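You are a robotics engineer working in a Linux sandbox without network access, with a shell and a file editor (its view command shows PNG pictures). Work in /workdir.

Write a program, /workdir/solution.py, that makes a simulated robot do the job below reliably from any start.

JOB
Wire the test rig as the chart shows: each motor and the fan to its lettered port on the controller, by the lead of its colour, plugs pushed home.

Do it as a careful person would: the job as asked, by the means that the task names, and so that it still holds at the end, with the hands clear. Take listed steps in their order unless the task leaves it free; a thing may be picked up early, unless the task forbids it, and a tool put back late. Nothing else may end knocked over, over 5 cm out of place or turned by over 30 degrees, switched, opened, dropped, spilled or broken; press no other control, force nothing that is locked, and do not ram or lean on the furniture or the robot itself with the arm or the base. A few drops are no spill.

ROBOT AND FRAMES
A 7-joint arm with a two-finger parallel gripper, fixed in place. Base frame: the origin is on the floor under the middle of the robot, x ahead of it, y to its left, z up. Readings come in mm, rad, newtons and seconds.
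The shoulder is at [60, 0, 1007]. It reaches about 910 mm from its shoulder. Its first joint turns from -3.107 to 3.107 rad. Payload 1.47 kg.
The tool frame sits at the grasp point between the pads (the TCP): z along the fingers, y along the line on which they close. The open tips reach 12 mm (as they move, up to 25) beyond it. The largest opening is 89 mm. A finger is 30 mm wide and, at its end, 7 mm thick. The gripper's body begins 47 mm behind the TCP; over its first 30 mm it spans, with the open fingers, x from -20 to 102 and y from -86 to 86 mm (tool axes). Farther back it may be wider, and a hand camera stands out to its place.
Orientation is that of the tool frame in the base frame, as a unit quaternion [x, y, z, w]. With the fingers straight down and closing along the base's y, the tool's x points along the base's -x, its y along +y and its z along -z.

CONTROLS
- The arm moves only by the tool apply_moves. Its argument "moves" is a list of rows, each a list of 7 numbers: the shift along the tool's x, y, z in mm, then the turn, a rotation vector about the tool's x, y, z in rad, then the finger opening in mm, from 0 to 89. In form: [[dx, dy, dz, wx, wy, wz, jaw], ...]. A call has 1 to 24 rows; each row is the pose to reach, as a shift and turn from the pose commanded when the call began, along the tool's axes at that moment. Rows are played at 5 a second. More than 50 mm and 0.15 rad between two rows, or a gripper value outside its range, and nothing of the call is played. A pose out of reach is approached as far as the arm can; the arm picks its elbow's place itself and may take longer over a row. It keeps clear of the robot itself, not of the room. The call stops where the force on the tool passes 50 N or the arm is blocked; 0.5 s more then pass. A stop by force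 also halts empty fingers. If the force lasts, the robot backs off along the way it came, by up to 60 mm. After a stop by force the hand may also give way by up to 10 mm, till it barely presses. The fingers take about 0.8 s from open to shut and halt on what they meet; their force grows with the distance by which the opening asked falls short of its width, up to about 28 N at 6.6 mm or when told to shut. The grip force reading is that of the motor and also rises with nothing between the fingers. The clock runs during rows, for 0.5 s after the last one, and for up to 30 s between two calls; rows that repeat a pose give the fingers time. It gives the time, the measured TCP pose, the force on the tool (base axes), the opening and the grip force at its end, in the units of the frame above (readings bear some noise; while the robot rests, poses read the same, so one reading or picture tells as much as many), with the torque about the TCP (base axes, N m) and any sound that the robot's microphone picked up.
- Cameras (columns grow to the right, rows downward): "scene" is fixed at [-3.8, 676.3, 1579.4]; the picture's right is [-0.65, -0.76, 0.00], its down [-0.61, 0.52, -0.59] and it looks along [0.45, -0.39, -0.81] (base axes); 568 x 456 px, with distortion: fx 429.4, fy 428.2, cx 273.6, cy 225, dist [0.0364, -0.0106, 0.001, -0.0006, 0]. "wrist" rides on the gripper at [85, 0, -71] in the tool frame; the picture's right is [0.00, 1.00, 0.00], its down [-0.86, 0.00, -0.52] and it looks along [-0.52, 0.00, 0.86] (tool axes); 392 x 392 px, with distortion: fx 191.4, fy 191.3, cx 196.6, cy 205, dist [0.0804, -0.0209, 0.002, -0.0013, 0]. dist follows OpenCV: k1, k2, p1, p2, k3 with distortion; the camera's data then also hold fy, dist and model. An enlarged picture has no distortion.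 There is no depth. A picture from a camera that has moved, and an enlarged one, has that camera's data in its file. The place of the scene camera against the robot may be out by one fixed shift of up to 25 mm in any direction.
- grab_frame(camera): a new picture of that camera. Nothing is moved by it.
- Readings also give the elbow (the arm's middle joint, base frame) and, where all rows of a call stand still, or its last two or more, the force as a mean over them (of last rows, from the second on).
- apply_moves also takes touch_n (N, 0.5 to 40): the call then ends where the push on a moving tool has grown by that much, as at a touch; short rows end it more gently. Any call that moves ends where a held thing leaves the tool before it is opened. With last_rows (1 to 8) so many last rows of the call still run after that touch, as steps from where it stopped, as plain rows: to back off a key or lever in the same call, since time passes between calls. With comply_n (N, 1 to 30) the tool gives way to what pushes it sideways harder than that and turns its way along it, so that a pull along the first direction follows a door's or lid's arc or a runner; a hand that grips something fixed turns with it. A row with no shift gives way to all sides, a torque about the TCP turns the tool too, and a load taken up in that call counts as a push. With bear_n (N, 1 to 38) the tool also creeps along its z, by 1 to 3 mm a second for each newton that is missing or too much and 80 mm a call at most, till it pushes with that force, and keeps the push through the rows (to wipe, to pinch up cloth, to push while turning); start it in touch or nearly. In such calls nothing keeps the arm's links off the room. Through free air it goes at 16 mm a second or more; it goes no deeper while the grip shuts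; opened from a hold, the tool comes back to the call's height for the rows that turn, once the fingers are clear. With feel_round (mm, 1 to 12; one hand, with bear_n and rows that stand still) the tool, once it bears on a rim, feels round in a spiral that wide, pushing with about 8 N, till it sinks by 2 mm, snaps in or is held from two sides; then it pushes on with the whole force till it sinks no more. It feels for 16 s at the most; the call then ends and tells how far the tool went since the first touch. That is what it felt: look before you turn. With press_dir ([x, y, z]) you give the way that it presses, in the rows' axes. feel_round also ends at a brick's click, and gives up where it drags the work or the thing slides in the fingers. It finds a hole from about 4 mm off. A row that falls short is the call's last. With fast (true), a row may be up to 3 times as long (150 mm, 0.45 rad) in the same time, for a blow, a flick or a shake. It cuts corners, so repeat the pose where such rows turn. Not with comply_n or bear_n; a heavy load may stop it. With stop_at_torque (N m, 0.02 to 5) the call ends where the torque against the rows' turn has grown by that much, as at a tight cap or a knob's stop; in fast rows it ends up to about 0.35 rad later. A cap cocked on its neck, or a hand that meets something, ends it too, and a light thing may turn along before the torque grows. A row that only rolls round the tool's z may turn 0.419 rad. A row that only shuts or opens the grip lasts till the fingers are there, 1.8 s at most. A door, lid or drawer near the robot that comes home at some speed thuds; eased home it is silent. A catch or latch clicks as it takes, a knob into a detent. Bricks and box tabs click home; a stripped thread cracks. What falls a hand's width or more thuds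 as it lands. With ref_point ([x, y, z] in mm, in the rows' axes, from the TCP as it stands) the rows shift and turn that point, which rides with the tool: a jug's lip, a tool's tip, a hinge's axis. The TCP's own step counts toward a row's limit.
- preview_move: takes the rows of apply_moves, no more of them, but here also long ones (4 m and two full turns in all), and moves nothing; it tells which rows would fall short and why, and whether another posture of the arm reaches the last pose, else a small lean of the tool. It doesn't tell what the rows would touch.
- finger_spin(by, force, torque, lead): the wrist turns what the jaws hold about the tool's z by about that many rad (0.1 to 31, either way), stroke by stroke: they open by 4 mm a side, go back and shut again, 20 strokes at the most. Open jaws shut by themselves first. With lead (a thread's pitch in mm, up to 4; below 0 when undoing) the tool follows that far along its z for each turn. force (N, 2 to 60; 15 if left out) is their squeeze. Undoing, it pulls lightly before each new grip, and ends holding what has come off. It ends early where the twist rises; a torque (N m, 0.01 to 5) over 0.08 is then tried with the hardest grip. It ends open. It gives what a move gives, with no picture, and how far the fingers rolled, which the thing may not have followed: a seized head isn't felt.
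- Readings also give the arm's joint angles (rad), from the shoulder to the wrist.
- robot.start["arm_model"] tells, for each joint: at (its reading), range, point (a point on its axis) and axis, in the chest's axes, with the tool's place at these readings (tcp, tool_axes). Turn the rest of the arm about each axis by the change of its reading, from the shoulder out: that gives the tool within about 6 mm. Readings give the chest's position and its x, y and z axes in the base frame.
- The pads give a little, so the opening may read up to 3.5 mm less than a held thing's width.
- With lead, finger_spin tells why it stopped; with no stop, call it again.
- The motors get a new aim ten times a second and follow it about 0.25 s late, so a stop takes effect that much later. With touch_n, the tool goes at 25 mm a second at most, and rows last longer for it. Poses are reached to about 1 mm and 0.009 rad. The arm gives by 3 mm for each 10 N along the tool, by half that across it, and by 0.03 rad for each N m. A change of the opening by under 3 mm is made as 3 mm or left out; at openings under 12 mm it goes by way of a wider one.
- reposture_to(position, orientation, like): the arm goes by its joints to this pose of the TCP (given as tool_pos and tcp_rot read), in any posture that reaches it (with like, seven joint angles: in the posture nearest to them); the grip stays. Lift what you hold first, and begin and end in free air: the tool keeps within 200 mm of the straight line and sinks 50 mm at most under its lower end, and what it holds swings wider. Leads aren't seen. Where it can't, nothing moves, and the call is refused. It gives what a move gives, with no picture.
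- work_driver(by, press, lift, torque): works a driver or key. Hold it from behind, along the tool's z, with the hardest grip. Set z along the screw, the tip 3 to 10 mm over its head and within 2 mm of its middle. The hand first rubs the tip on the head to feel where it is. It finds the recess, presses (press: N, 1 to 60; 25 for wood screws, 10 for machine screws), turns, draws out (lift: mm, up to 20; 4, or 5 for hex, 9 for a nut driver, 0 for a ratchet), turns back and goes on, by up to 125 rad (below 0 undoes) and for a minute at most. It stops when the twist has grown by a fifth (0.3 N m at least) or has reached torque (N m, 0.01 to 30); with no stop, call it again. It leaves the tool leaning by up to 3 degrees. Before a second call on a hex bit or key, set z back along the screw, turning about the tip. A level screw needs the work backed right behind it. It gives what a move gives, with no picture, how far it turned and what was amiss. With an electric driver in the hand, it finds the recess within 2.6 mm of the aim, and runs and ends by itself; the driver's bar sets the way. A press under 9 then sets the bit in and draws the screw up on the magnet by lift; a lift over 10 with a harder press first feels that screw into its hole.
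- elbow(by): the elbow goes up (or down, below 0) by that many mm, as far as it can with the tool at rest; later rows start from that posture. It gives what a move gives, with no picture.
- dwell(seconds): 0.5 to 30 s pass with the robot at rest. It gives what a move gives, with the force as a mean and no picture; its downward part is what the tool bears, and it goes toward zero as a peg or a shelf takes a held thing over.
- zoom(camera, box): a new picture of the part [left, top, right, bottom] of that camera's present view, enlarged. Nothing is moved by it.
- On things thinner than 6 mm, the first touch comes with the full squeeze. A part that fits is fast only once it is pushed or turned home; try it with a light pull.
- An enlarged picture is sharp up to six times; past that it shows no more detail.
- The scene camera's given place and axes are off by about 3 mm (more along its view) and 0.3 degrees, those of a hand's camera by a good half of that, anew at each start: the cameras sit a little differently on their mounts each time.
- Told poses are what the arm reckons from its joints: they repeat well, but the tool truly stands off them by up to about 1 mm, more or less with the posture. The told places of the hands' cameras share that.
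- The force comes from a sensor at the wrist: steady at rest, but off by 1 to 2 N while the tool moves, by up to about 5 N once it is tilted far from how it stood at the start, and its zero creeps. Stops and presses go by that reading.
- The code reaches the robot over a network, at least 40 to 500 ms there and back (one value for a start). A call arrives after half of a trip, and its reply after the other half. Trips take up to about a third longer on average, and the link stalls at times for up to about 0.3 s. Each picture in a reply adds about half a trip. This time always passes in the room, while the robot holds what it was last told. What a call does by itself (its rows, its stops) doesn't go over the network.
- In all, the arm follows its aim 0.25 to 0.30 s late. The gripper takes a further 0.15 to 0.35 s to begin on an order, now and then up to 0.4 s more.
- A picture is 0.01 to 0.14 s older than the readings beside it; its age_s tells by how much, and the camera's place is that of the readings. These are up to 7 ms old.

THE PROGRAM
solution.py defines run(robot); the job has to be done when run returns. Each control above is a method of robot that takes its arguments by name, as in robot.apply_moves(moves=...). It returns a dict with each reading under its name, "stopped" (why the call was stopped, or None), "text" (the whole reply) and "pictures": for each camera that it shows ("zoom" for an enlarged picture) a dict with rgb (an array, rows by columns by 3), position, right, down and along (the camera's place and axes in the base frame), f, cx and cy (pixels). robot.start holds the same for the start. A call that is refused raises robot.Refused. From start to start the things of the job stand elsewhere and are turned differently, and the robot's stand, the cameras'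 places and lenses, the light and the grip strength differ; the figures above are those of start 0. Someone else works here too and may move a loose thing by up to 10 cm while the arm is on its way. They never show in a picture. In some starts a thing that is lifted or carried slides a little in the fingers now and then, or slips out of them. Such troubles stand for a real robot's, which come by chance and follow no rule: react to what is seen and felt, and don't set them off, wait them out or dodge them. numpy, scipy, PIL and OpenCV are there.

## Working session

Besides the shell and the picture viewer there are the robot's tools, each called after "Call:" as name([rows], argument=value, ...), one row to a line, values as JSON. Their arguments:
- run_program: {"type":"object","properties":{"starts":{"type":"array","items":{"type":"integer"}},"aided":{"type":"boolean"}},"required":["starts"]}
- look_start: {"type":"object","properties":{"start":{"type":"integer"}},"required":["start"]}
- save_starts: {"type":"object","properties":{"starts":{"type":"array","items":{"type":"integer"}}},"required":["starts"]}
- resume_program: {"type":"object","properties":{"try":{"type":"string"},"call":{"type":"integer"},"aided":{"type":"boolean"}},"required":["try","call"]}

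Start 0 reads:
time: 0.0
tool_pos: [450.5, -16.5, 1114.1]
tcp_rot: [0.001, 1.0, 0.0, 0.0]
ft_force: [0.0, 0.0, 0.0]
moment: [0.0, 0.0, 0.0]
gripper_width: 88.9
gripper_force: 0.1
joint angles: [-1.552, -0.773, 0.958, 1.862, 0.62, 1.751, 2.513]
elbow: [99.1, 183.9, 1237.9]
chest position: [0.0, 0.0, 1007.1]
chest axes: [[1.0, 0.0, 0.0], [0.0, 1.0, 0.0], [0.0, 0.0, 1.0]]
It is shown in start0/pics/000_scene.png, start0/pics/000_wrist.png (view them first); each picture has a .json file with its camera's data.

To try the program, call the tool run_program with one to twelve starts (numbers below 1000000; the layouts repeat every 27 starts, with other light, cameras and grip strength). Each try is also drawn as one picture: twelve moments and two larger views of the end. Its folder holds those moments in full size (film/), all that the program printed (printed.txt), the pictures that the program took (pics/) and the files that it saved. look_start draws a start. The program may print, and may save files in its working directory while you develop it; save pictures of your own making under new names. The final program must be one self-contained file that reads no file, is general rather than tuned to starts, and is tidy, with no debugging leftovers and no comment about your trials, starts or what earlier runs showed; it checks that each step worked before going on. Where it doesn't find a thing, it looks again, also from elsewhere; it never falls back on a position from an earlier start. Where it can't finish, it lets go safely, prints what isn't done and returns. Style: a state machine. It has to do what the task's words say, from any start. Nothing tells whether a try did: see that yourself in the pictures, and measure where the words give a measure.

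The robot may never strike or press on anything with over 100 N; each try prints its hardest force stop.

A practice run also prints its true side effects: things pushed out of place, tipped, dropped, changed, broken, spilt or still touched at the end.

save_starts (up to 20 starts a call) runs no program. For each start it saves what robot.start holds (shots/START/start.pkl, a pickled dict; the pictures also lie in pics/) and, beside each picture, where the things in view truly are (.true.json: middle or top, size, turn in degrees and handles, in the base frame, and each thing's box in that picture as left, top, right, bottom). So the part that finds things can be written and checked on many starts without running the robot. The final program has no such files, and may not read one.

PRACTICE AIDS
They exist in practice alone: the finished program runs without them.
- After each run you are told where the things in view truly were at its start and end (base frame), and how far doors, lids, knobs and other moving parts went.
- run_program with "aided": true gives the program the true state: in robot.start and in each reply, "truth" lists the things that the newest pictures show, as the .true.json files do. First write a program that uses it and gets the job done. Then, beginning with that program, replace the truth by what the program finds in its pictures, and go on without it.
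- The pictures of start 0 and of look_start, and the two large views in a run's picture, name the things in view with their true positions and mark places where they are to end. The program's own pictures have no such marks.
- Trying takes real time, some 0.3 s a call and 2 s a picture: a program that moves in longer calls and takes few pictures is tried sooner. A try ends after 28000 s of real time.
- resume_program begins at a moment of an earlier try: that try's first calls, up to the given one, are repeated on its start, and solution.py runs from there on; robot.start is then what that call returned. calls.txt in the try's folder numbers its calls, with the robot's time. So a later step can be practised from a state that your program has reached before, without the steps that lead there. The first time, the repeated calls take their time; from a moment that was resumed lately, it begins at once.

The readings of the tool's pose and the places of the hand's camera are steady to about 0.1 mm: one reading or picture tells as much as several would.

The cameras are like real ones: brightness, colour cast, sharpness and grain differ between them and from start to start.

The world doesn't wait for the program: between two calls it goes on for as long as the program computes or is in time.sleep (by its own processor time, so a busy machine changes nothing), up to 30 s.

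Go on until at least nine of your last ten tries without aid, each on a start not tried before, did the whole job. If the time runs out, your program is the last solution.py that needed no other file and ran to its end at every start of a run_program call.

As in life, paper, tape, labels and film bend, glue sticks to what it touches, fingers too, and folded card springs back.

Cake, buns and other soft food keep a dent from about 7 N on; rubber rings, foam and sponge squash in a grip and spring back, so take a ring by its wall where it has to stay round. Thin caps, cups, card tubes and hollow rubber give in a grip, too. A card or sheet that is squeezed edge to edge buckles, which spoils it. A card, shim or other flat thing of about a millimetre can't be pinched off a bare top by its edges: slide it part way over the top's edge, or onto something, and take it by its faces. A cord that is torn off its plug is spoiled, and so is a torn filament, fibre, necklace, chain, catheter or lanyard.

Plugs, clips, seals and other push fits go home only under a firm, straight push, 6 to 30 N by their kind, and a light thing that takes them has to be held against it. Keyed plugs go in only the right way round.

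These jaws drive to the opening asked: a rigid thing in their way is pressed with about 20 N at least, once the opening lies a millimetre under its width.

```bash
cd /workdir; ls -laR . | head -50; cat start0/pics/*.json; nproc; free -g; python3 -c "import cv2, scipy, numpy; print(cv2.__version__, scipy.__version__, numpy.__version__)"; pip list 2>/dev/null
```

```text
.:
total 16
drwxr-xr-x  4 agent agent 4096 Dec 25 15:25 .
drwxr-xr-x 22 root  root  4096 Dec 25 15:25 ..
drwxr-xr-x  2 agent agent 4096 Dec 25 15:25 pics
drwxr-xr-x  3 agent agent 4096 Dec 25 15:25 start0

./pics:
total 8
drwxr-xr-x 2 agent agent 4096 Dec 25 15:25 .
drwxr-xr-x 4 agent agent 4096 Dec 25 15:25 ..

./start0:
total 12
drwxr-xr-x 3 agent agent 4096 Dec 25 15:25 .
drwxr-xr-x 4 agent agent 4096 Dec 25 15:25 ..
drwxr-xr-x 2 agent agent 4096 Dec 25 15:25 pics

./start0/pics:
total 628
drwxr-xr-x 2 agent agent   4096 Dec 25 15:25 .
drwxr-xr-x 3 agent agent   4096 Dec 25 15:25 ..
-rw-r--r-- 1 agent agent    273 Jan  1  1970 000_scene.json
-rw-r--r-- 1 agent agent 428295 Jan  1  1970 000_scene.png
-rw-r--r-- 1 agent agent    272 Jan  1  1970 000_wrist.json
-rw-r--r-- 1 agent agent 196001 Jan  1  1970 000_wrist.png
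{"position": [-3.8, 676.3, 1579.4], "right": [-0.6501, -0.7599, 0.0], "down": [-0.612, 0.5236, -0.5926], "along": [0.4503, -0.3853, -0.8055], "f": 429.4, "cx": 273.6, "cy": 225.0, "fy": 428.2, "dist": [0.0364, -0.0106, 0.001, -0.0006, 0], "model": "radial", "age_s": 0.037}{"position": [366.1, -15.8, 1185.3], "right": [0.0017, 1.0, 0.0002], "down": [0.8558, -0.0016, 0.5173], "along": [0.5173, -0.0007, -0.8558], "f": 191.4, "cx": 196.6, "cy": 205.0, "fy": 191.3, "dist": [0.0804, -0.0209, 0.002, -0.0013, 0], "model": "radial", "age_s": 0.034}2
               total        used        free      shared  buff/cache   available
Mem:               3           0           3           0           0           3
Swap:              0           0           0
4.12.0 1.16.1 2.3.5
```

View /workdir/start0/pics/000_scene.png

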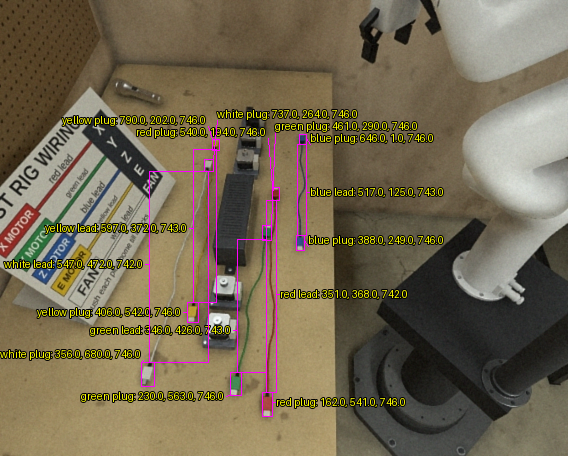

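View /workdir/start0/pics/000_wrist.png

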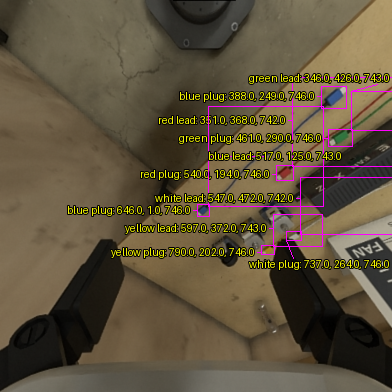

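Call:
save_starts(starts=[0,1,2,3,4,5,6,7,8,9,10,11,12,13,14,15,16,17,18,19])

```text
shots/0: start.pkl, pics/000_scene.true.json, pics/000_wrist.true.json
shots/1: start.pkl, pics/000_scene.true.json, pics/000_wrist.true.json
shots/2: start.pkl, pics/000_scene.true.json, pics/000_wrist.true.json
shots/3: start.pkl, pics/000_scene.true.json, pics/000_wrist.true.json
shots/4: start.pkl, pics/000_scene.true.json, pics/000_wrist.true.json
shots/5: start.pkl, pics/000_scene.true.json, pics/000_wrist.true.json
shots/6: start.pkl, pics/000_scene.true.json, pics/000_wrist.true.json
shots/7: start.pkl, pics/000_scene.true.json, pics/000_wrist.true.json
shots/8: start.pkl, pics/000_scene.true.json, pics/000_wrist.true.json
shots/9: start.pkl, pics/000_scene.true.json, pics/000_wrist.true.json
shots/10: start.pkl, pics/000_scene.true.json, pics/000_wrist.true.json
shots/11: start.pkl, pics/000_scene.true.json, pics/000_wrist.true.json
shots/12: start.pkl, pics/000_scene.true.json, pics/000_wrist.true.json
shots/13: start.pkl, pics/000_scene.true.json, pics/000_wrist.true.json
shots/14: start.pkl, pics/000_scene.true.json, pics/000_wrist.true.json
shots/15: start.pkl, pics/000_scene.true.json, pics/000_wrist.true.json
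shots/16: start.pkl, pics/000_scene.true.json, pics/000_wrist.true.json
shots/17: start.pkl, pics/000_scene.true.json, pics/000_wrist.true.json
shots/18: start.pkl, pics/000_scene.true.json, pics/000_wrist.true.json
shots/19: start.pkl, pics/000_scene.true.json, pics/000_wrist.true.json
```

Call:
save_starts(starts=[20,21,22,23,24,25,26])

```text
shots/20: start.pkl, pics/000_scene.true.json, pics/000_wrist.true.json
shots/21: start.pkl, pics/000_scene.true.json, pics/000_wrist.true.json
shots/22: start.pkl, pics/000_scene.true.json, pics/000_wrist.true.json
shots/23: start.pkl, pics/000_scene.true.json, pics/000_wrist.true.json
shots/24: start.pkl, pics/000_scene.true.json, pics/000_wrist.true.json
shots/25: start.pkl, pics/000_scene.true.json, pics/000_wrist.true.json
shots/26: start.pkl, pics/000_scene.true.json, pics/000_wrist.true.json
```

```bash
cd /workdir; ls shots/0 shots/0/pics; cat shots/0/pics/000_scene.true.json; echo; cat shots/0/pics/000_wrist.true.json; python3 -c "
import pickle
d=pickle.load(open('shots/0/start.pkl','rb'))
for k,v in d.items():
    if k=='pictures':
        for c,p in v.items(): print(c,{a:(b if a!='rgb' else b.shape) for a,b in p.items()})
    else: print(k,v)
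"
mkdir -p v; python3 -c "
import cv2, numpy as np
for j in range(3):
    ims=[cv2.imread(f'shots/{i}/pics/000_scene.png') for i in range(j*9,j*9+9)]
    print([im.shape for im in ims])
    ims=[cv2.resize(im,(568,456)) for im in ims]
    cv2.imwrite(f'v/m{j}.png',np.vstack([np.hstack(ims[k*3:k*3+3]) for k in range(3)]))
"
```

```text
shots/0:
pics
start.pkl

shots/0/pics:
000_scene.json
000_scene.png
000_scene.true.json
000_wrist.json
000_wrist.png
000_wrist.true.json
{"time_s": 0.0, "things": [{"name": "red lead", "centre": [351.0, 368.0, 742.0], "corners": [[176.0, 528.0, 746.0], [526.0, 207.0, 746.0], [526.0, 207.0, 746.0], [176.0, 528.0, 746.0]], "top_z": 746.0, "box": [266, 200, 276, 392]}, {"name": "red plug", "centre": [162.0, 541.0, 746.0], "size": [18.0, 12.0, 42.0], "yaw": 47.0, "tilt": 90, "foot_top_z": [740.0, 752.0], "box": [262, 392, 272, 416]}, {"name": "red plug", "centre": [540.0, 194.0, 746.0], "size": [18.0, 12.0, 42.0], "yaw": -133.0, "tilt": 90, "foot_top_z": [740.0, 752.0], "box": [272, 187, 279, 200]}, {"name": "green lead", "centre": [346.0, 426.0, 743.0], "corners": [[449.0, 304.0, 746.0], [449.0, 304.0, 746.0], [242.0, 548.0, 746.0], [242.0, 548.0, 746.0]], "top_z": 746.0, "box": [237, 239, 266, 372]}, {"name": "green plug", "centre": [230.0, 563.0, 746.0], "size": [18.0, 12.0, 42.0], "yaw": 40.0, "tilt": 90, "foot_top_z": [740.0, 752.0], "box": [230, 372, 241, 395]}, {"name": "green plug", "centre": [461.0, 290.0, 746.0], "size": [18.0, 12.0, 42.0], "yaw": -140.0, "tilt": 90, "foot_top_z": [740.0, 752.0], "box": [262, 225, 271, 240]}, {"name": "blue lead", "centre": [517.0, 125.0, 743.0], "corners": [[401.0, 236.0, 746.0], [632.0, 14.0, 746.0], [632.0, 14.0, 746.0], [401.0, 236.0, 746.0]], "top_z": 746.0, "box": [297, 144, 306, 235]}, {"name":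 "blue plug", "centre": [388.0, 249.0, 746.0], "size": [18.0, 12.0, 42.0], "yaw": 46.0, "tilt": 90, "foot_top_z": [740.0, 752.0], "box": [296, 235, 304, 250]}, {"name": "blue plug", "centre": [646.0, 1.0, 746.0], "size": [18.0, 12.0, 42.0], "yaw": -134.0, "tilt": 90, "foot_top_z": [740.0, 752.0], "box": [299, 134, 306, 144]}, {"name": "yellow lead", "centre": [597.0, 372.0, 743.0], "corners": [[420.0, 530.0, 746.0], [775.0, 214.0, 746.0], [775.0, 214.0, 746.0], [420.0, 530.0, 746.0]], "top_z": 746.0, "box": [193, 149, 216, 302]}, {"name": "yellow plug", "centre": [406.0, 542.0, 746.0], "size": [18.0, 12.0, 42.0], "yaw": 48.0, "tilt": 90, "foot_top_z": [740.0, 752.0], "box": [187, 302, 198, 322]}, {"name": "yellow plug", "centre": [790.0, 202.0, 746.0], "size": [18.0, 12.0, 42.0], "yaw": -130.0, "tilt": 90, "foot_top_z": [740.0, 752.0], "box": [212, 139, 219, 150]}, {"name": "white lead", "centre": [547.0, 472.0, 742.0], "corners": [[724.0, 278.0, 746.0], [724.0, 278.0, 746.0], [369.0, 666.0, 746.0], [369.0, 666.0, 746.0]], "top_z": 746.0, "box": [149, 171, 208, 362]}, {"name": "white plug", "centre": [356.0, 680.0, 746.0], "size": [18.0, 12.0, 43.0], "yaw": 42.0, "tilt": 90, "foot_top_z": [740.0, 752.0], "box": [141, 362, 154, 386]}, {"name": "white plug", "centre": [737.0, 264.0, 746.0], "size": [18.0, 12.0, 43.0], "yaw": -136.0, "tilt": 90, "foot_top_z": [740.0, 752.0], "box": [204, 159, 213, 171]}]}
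{"time_s": 0.0, "things": [{"name": "red lead", "centre": [351.0, 368.0, 742.0], "corners": [[176.0, 528.0, 746.0], [526.0, 207.0, 746.0], [526.0, 207.0, 746.0], [176.0, 528.0, 746.0]], "top_z": 746.0, "box": [292, 77, 404, 166]}, {"name": "red plug", "centre": [162.0, 541.0, 746.0], "size": [18.0, 12.0, 42.0], "yaw": 47.0, "tilt": 90, "foot_top_z": [740.0, 752.0]}, {"name": "red plug", "centre": [540.0, 194.0, 746.0], "size": [18.0, 12.0, 42.0], "yaw": -133.0, "tilt": 90, "foot_top_z": [740.0, 752.0], "box": [276, 165, 293, 180]}, {"name": "green lead", "centre": [346.0, 426.0, 743.0], "corners": [[449.0, 304.0, 746.0], [449.0, 304.0, 746.0], [242.0, 548.0, 746.0], [242.0, 548.0, 746.0]], "top_z": 746.0, "box": [351, 91, 403, 130]}, {"name": "green plug", "centre": [230.0, 563.0, 746.0], "size": [18.0, 12.0, 42.0], "yaw": 40.0, "tilt": 90, "foot_top_z": [740.0, 752.0]}, {"name": "green plug", "centre": [461.0, 290.0, 746.0], "size": [18.0, 12.0, 42.0], "yaw": -140.0, "tilt": 90, "foot_top_z": [740.0, 752.0], "box": [328, 129, 352, 146]}, {"name": "blue lead", "centre": [517.0, 125.0, 743.0], "corners": [[401.0, 236.0, 746.0], [632.0, 14.0, 746.0], [632.0, 14.0, 746.0], [401.0, 236.0, 746.0]], "top_z": 746.0, "box": [208, 106, 323, 206]}, {"name": "blue plug", "centre": [388.0, 249.0, 746.0], "size": [18.0, 12.0, 42.0], "yaw": 46.0, "tilt": 90, "foot_top_z": [740.0, 752.0], "box": [321, 86, 346, 108]}, {"name": "blue plug", "centre": [646.0, 1.0, 746.0], "size": [18.0, 12.0, 42.0], "yaw": -134.0, "tilt": 90, "foot_top_z": [740.0, 752.0], "box": [197, 204, 209, 216]}, {"name": "yellow lead", "centre": [597.0, 372.0, 743.0], "corners": [[420.0, 530.0, 746.0], [775.0, 214.0, 746.0], [775.0, 214.0, 746.0], [420.0, 530.0, 746.0]], "top_z": 746.0, "box": [273, 214, 322, 246]},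 {"name": "yellow plug", "centre": [406.0, 542.0, 746.0], "size": [18.0, 12.0, 42.0], "yaw": 48.0, "tilt": 90, "foot_top_z": [740.0, 752.0]}, {"name": "yellow plug", "centre": [790.0, 202.0, 746.0], "size": [18.0, 12.0, 42.0], "yaw": -130.0, "tilt": 90, "foot_top_z": [740.0, 752.0], "box": [261, 245, 274, 254]}, {"name": "white lead", "centre": [547.0, 472.0, 742.0], "corners": [[724.0, 278.0, 746.0], [724.0, 278.0, 746.0], [369.0, 666.0, 746.0], [369.0, 666.0, 746.0]], "top_z": 746.0, "box": [300, 177, 402, 234]}, {"name": "white plug", "centre": [356.0, 680.0, 746.0], "size": [18.0, 12.0, 43.0], "yaw": 42.0, "tilt": 90, "foot_top_z": [740.0, 752.0]}, {"name": "white plug", "centre": [737.0, 264.0, 746.0], "size": [18.0, 12.0, 43.0], "yaw": -136.0, "tilt": 90, "foot_top_z": [740.0, 752.0], "box": [286, 231, 301, 240]}]}stopped None
text time: 0.0
tool_pos: [450.5, -16.5, 1114.1]
tcp_rot: [0.001, 1.0, 0.0, 0.0]
ft_force: [0.0, 0.0, 0.0]
moment: [0.0, 0.0, 0.0]
gripper_width: 88.9
gripper_force: 0.1
joint angles: [-1.552, -0.773, 0.958, 1.862, 0.62, 1.751, 2.513]
elbow: [99.1, 183.9, 1237.9]
chest position: [0.0, 0.0, 1007.1]
chest axes: [[1.0, 0.0, 0.0], [0.0, 1.0, 0.0], [0.0, 0.0, 1.0]]
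time 0.0
tool_pos [450.5, -16.5, 1114.1]
tcp_rot [0.001, 1.0, 0.0, 0.0]
ft_force [0.0, 0.0, 0.0]
moment [0.0, 0.0, 0.0]
gripper_width 88.9
gripper_force 0.1
joint angles [-1.552, -0.773, 0.958, 1.862, 0.62, 1.751, 2.513]
elbow [99.1, 183.9, 1237.9]
chest position [0.0, 0.0, 1007.1]
chest axes [[1.0, 0.0, 0.0], [0.0, 1.0, 0.0], [0.0, 0.0, 1.0]]
scene {'position': array([  -3.8,  676.3, 1579.4]), 'right': array([-0.6501, -0.7599,  0.    ]), 'down': array([-0.612 ,  0.5236, -0.5926]), 'along': array([ 0.4503, -0.3853, -0.8055]), 'f': 429.4, 'cx': 273.6, 'cy': 225.0, 'fy': 428.2, 'dist': array([ 0.0364, -0.0106,  0.001 , -0.0006,  0.    ]), 'model': 'radial', 'age_s': 0.037, 'rgb': (456, 568, 3)}
wrist {'position': array([ 366.1,  -15.8, 1185.3]), 'right': array([1.7e-03, 1.0e+00, 2.0e-04]), 'down': array([ 0.8558, -0.0016,  0.5173]), 'along': array([ 5.173e-01, -7.000e-04, -8.558e-01]), 'f': 191.4, 'cx': 196.6, 'cy': 205.0, 'fy': 191.3, 'dist': array([ 0.0804, -0.0209,  0.002 , -0.0013,  0.    ]), 'model': 'radial', 'age_s': 0.034, 'rgb': (392, 392, 3)}
arm_model {'at': [-1.55177, -0.77388, 0.95836, 1.86296, 0.62029, 1.75039, 2.51275], 'range': [[-3.05433, 3.05433], [-2.02458, 2.05949], [-3.05433, 3.05433], [-0.05236, 3.15905], [-3.05433, 3.05433], [-1.65806, 3.10669], [-3.05433, 3.05433]], 'point': [[60.0, 0.0, 0.0], [60.0, 0.0, 0.0], [56.1, 204.7, 209.6], [99.5, 184.0, 230.6], [389.1, 28.4, 353.9], [389.1, 28.4, 353.9], [450.5, -16.4, 256.9]], 'axis': [[0.0, 0.0, 1.0], [0.9998, 0.0191, 0.0], [-0.0133, 0.6988, 0.7152], [0.5636, 0.5961, -0.5719], [0.7948, -0.58, 0.1788], [0.5894, 0.8078, 0.0001], [0.0001, 0.0, -1.0]], 'slides': [False, False, False, False, False, False, False], 'tcp': [450.5, -16.4, 107.1], 'tool_axes': [[-1.0, 0.0015, -0.0001], [0.0015, 1.0, 0.0], [0.0001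, 0.0, -1.0]]}
[(456, 568, 3), (456, 568, 3), (456, 568, 3), (456, 568, 3), (456, 568, 3), (456, 568, 3), (456, 568, 3), (456, 568, 3), (456, 568, 3)]
[(456, 568, 3), (456, 568, 3), (456, 568, 3), (456, 568, 3), (456, 568, 3), (456, 568, 3), (456, 568, 3), (456, 568, 3), (456, 568, 3)]
[(456, 568, 3), (456, 568, 3), (456, 568, 3), (456, 568, 3), (456, 568, 3), (456, 568, 3), (456, 568, 3), (456, 568, 3), (456, 568, 3)]
```

View /workdir/v/m0.png

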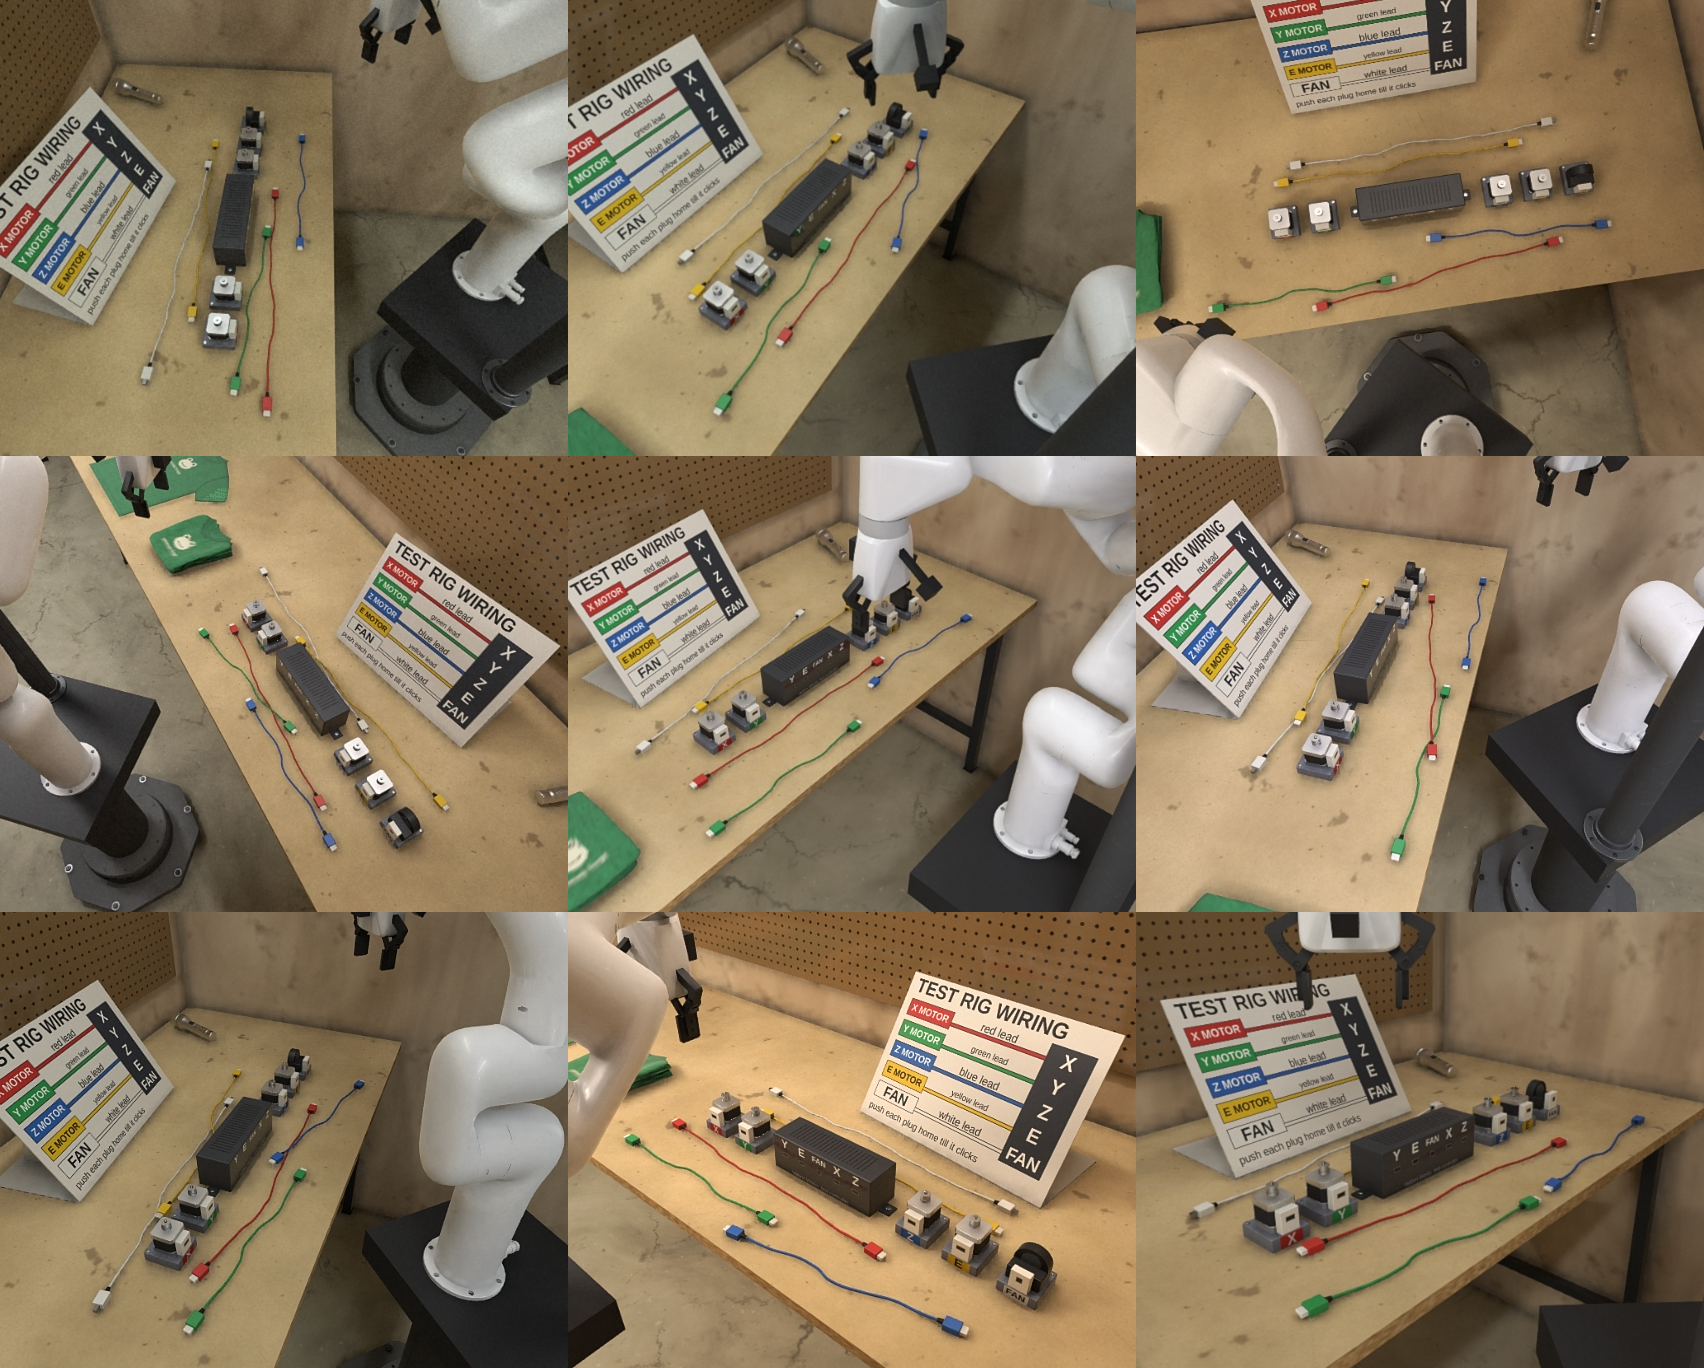

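View /workdir/v/m1.png

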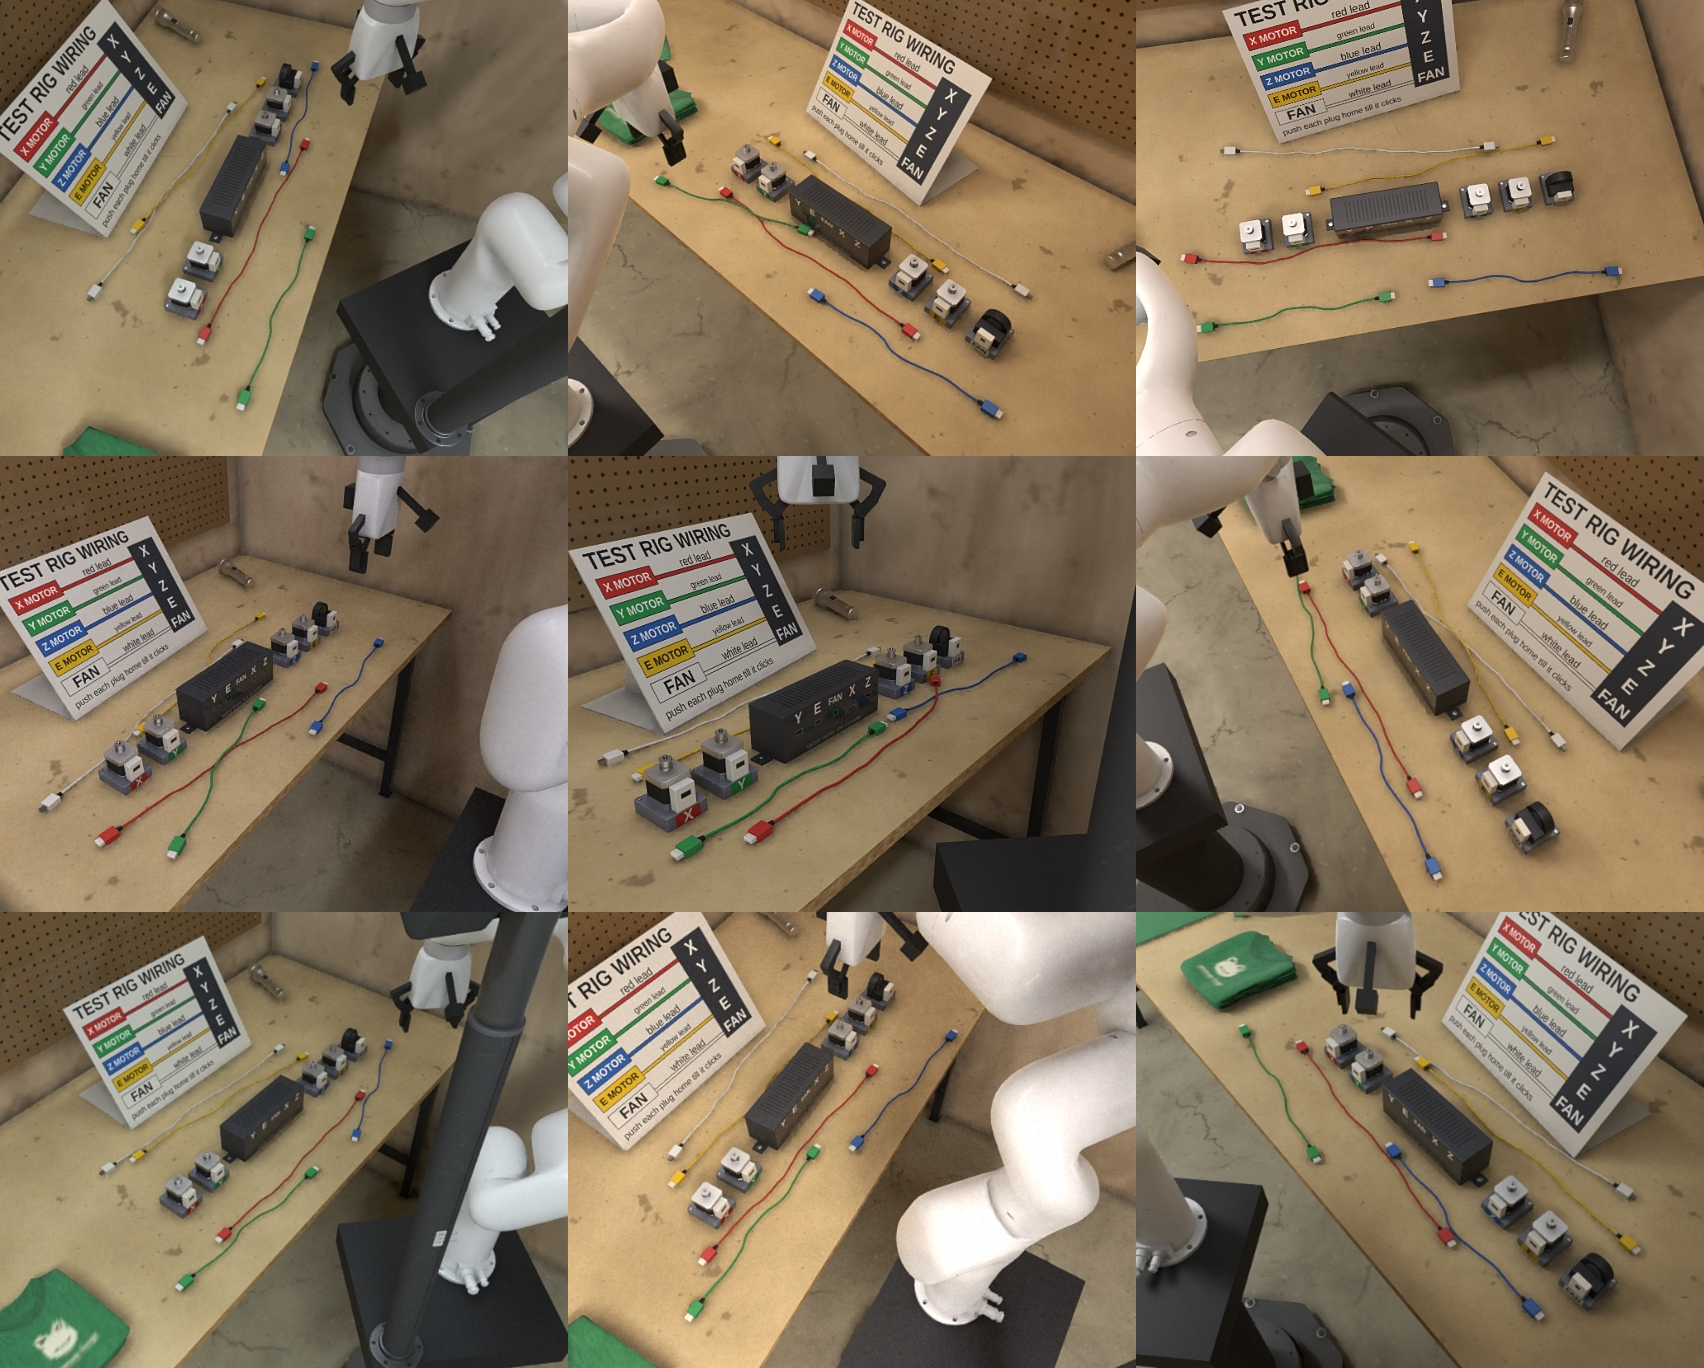

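View /workdir/v/m2.png

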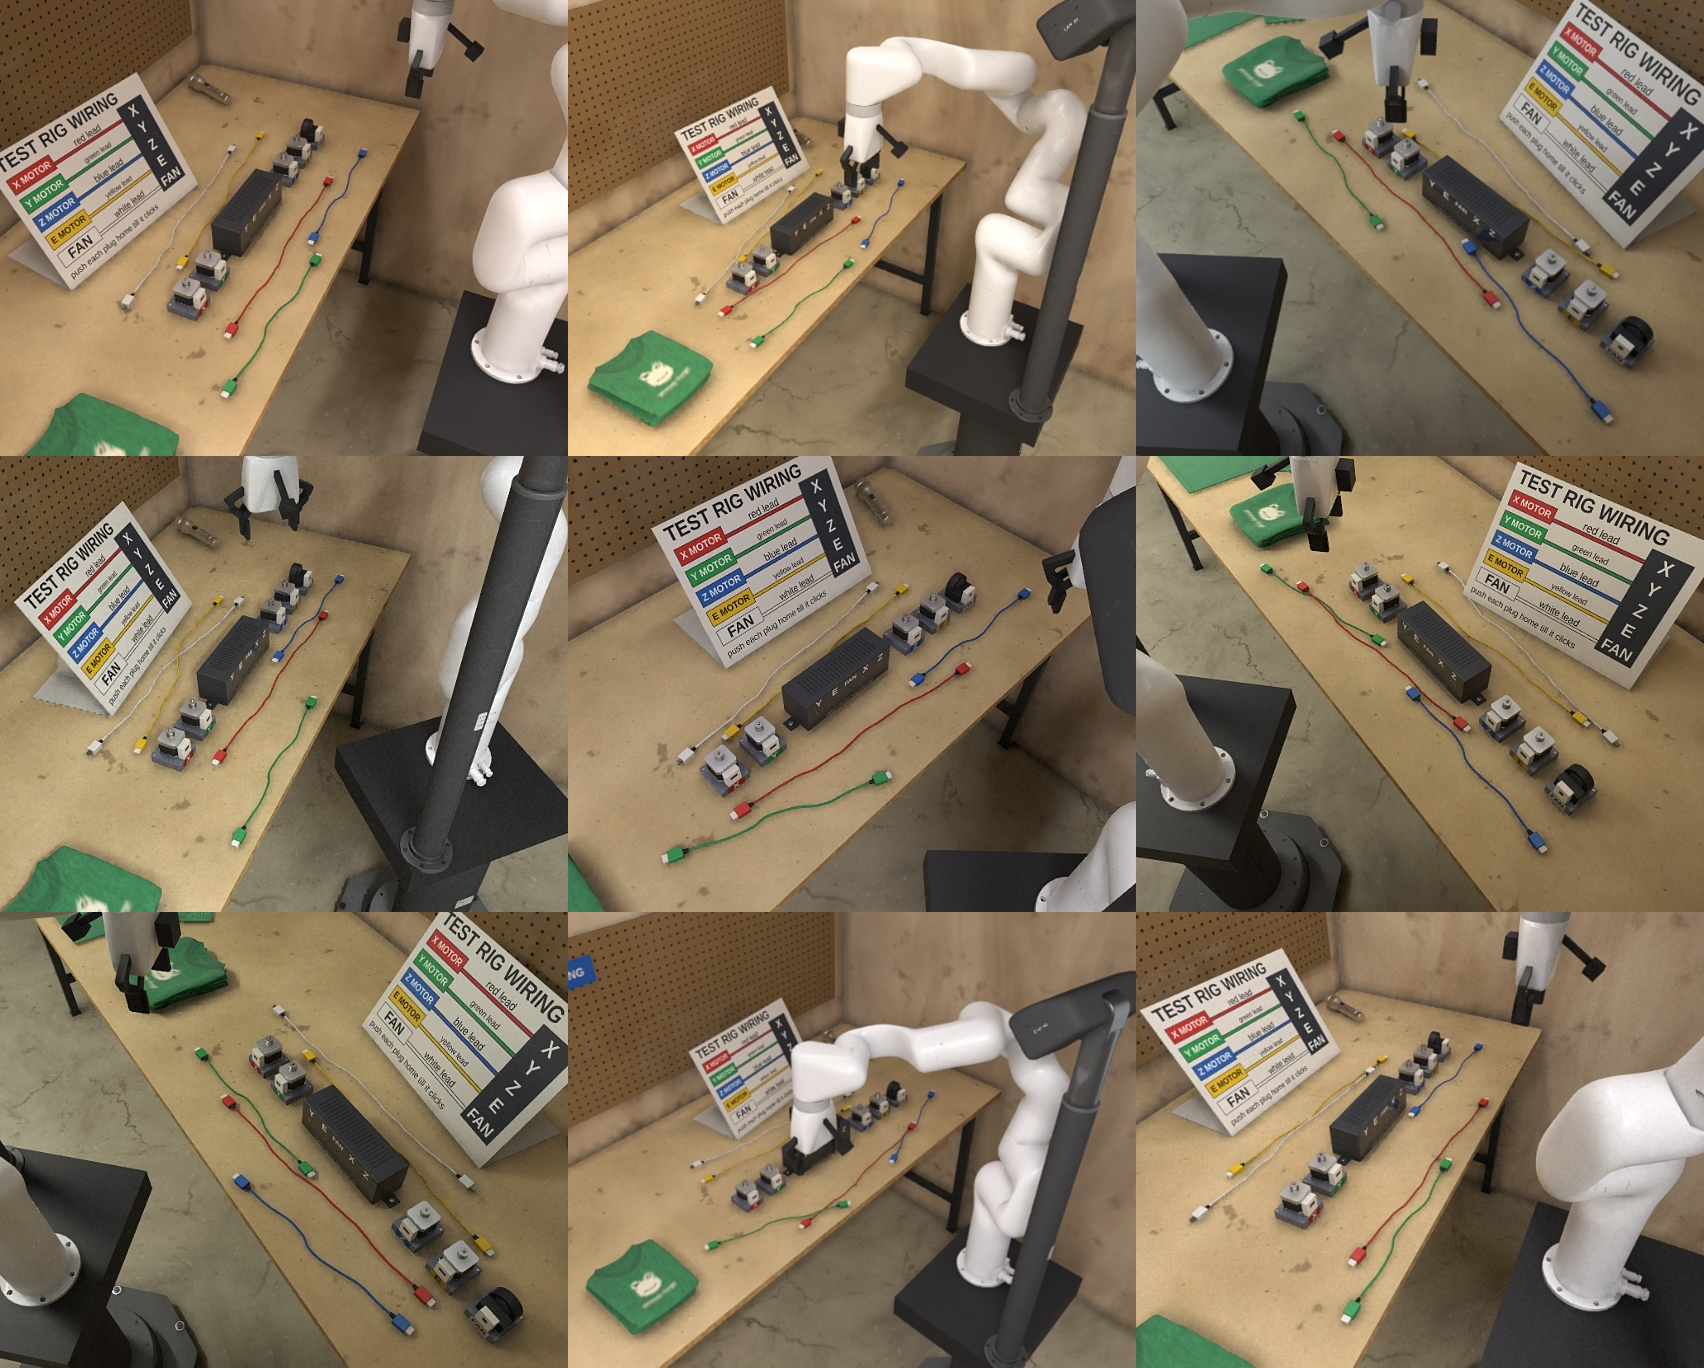

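Call:
look_start(start=7)

```text
time: 0.0
tool_pos: [391.6, -17.1, 1046.3]
tcp_rot: [0.001, 1.0, -0.003, 0.001]
ft_force: [0.0, 0.0, 0.0]
moment: [0.0, 0.0, 0.0]
gripper_width: 88.8
gripper_force: 0.0
joint angles: [1.417, -1.105, -0.859, 2.21, -0.766, 1.775, -2.391]
elbow: [62.0, -249.1, 1169.0]
chest position: [0.0, -0.1, 1007.0]
chest axes: [[1.0, 0.0, 0.0], [0.0, 1.0, 0.0], [0.0, 0.0, 1.0]]
pictures: runs/003_start7/pics/000_scene.png, runs/003_start7/pics/000_wrist.png
```

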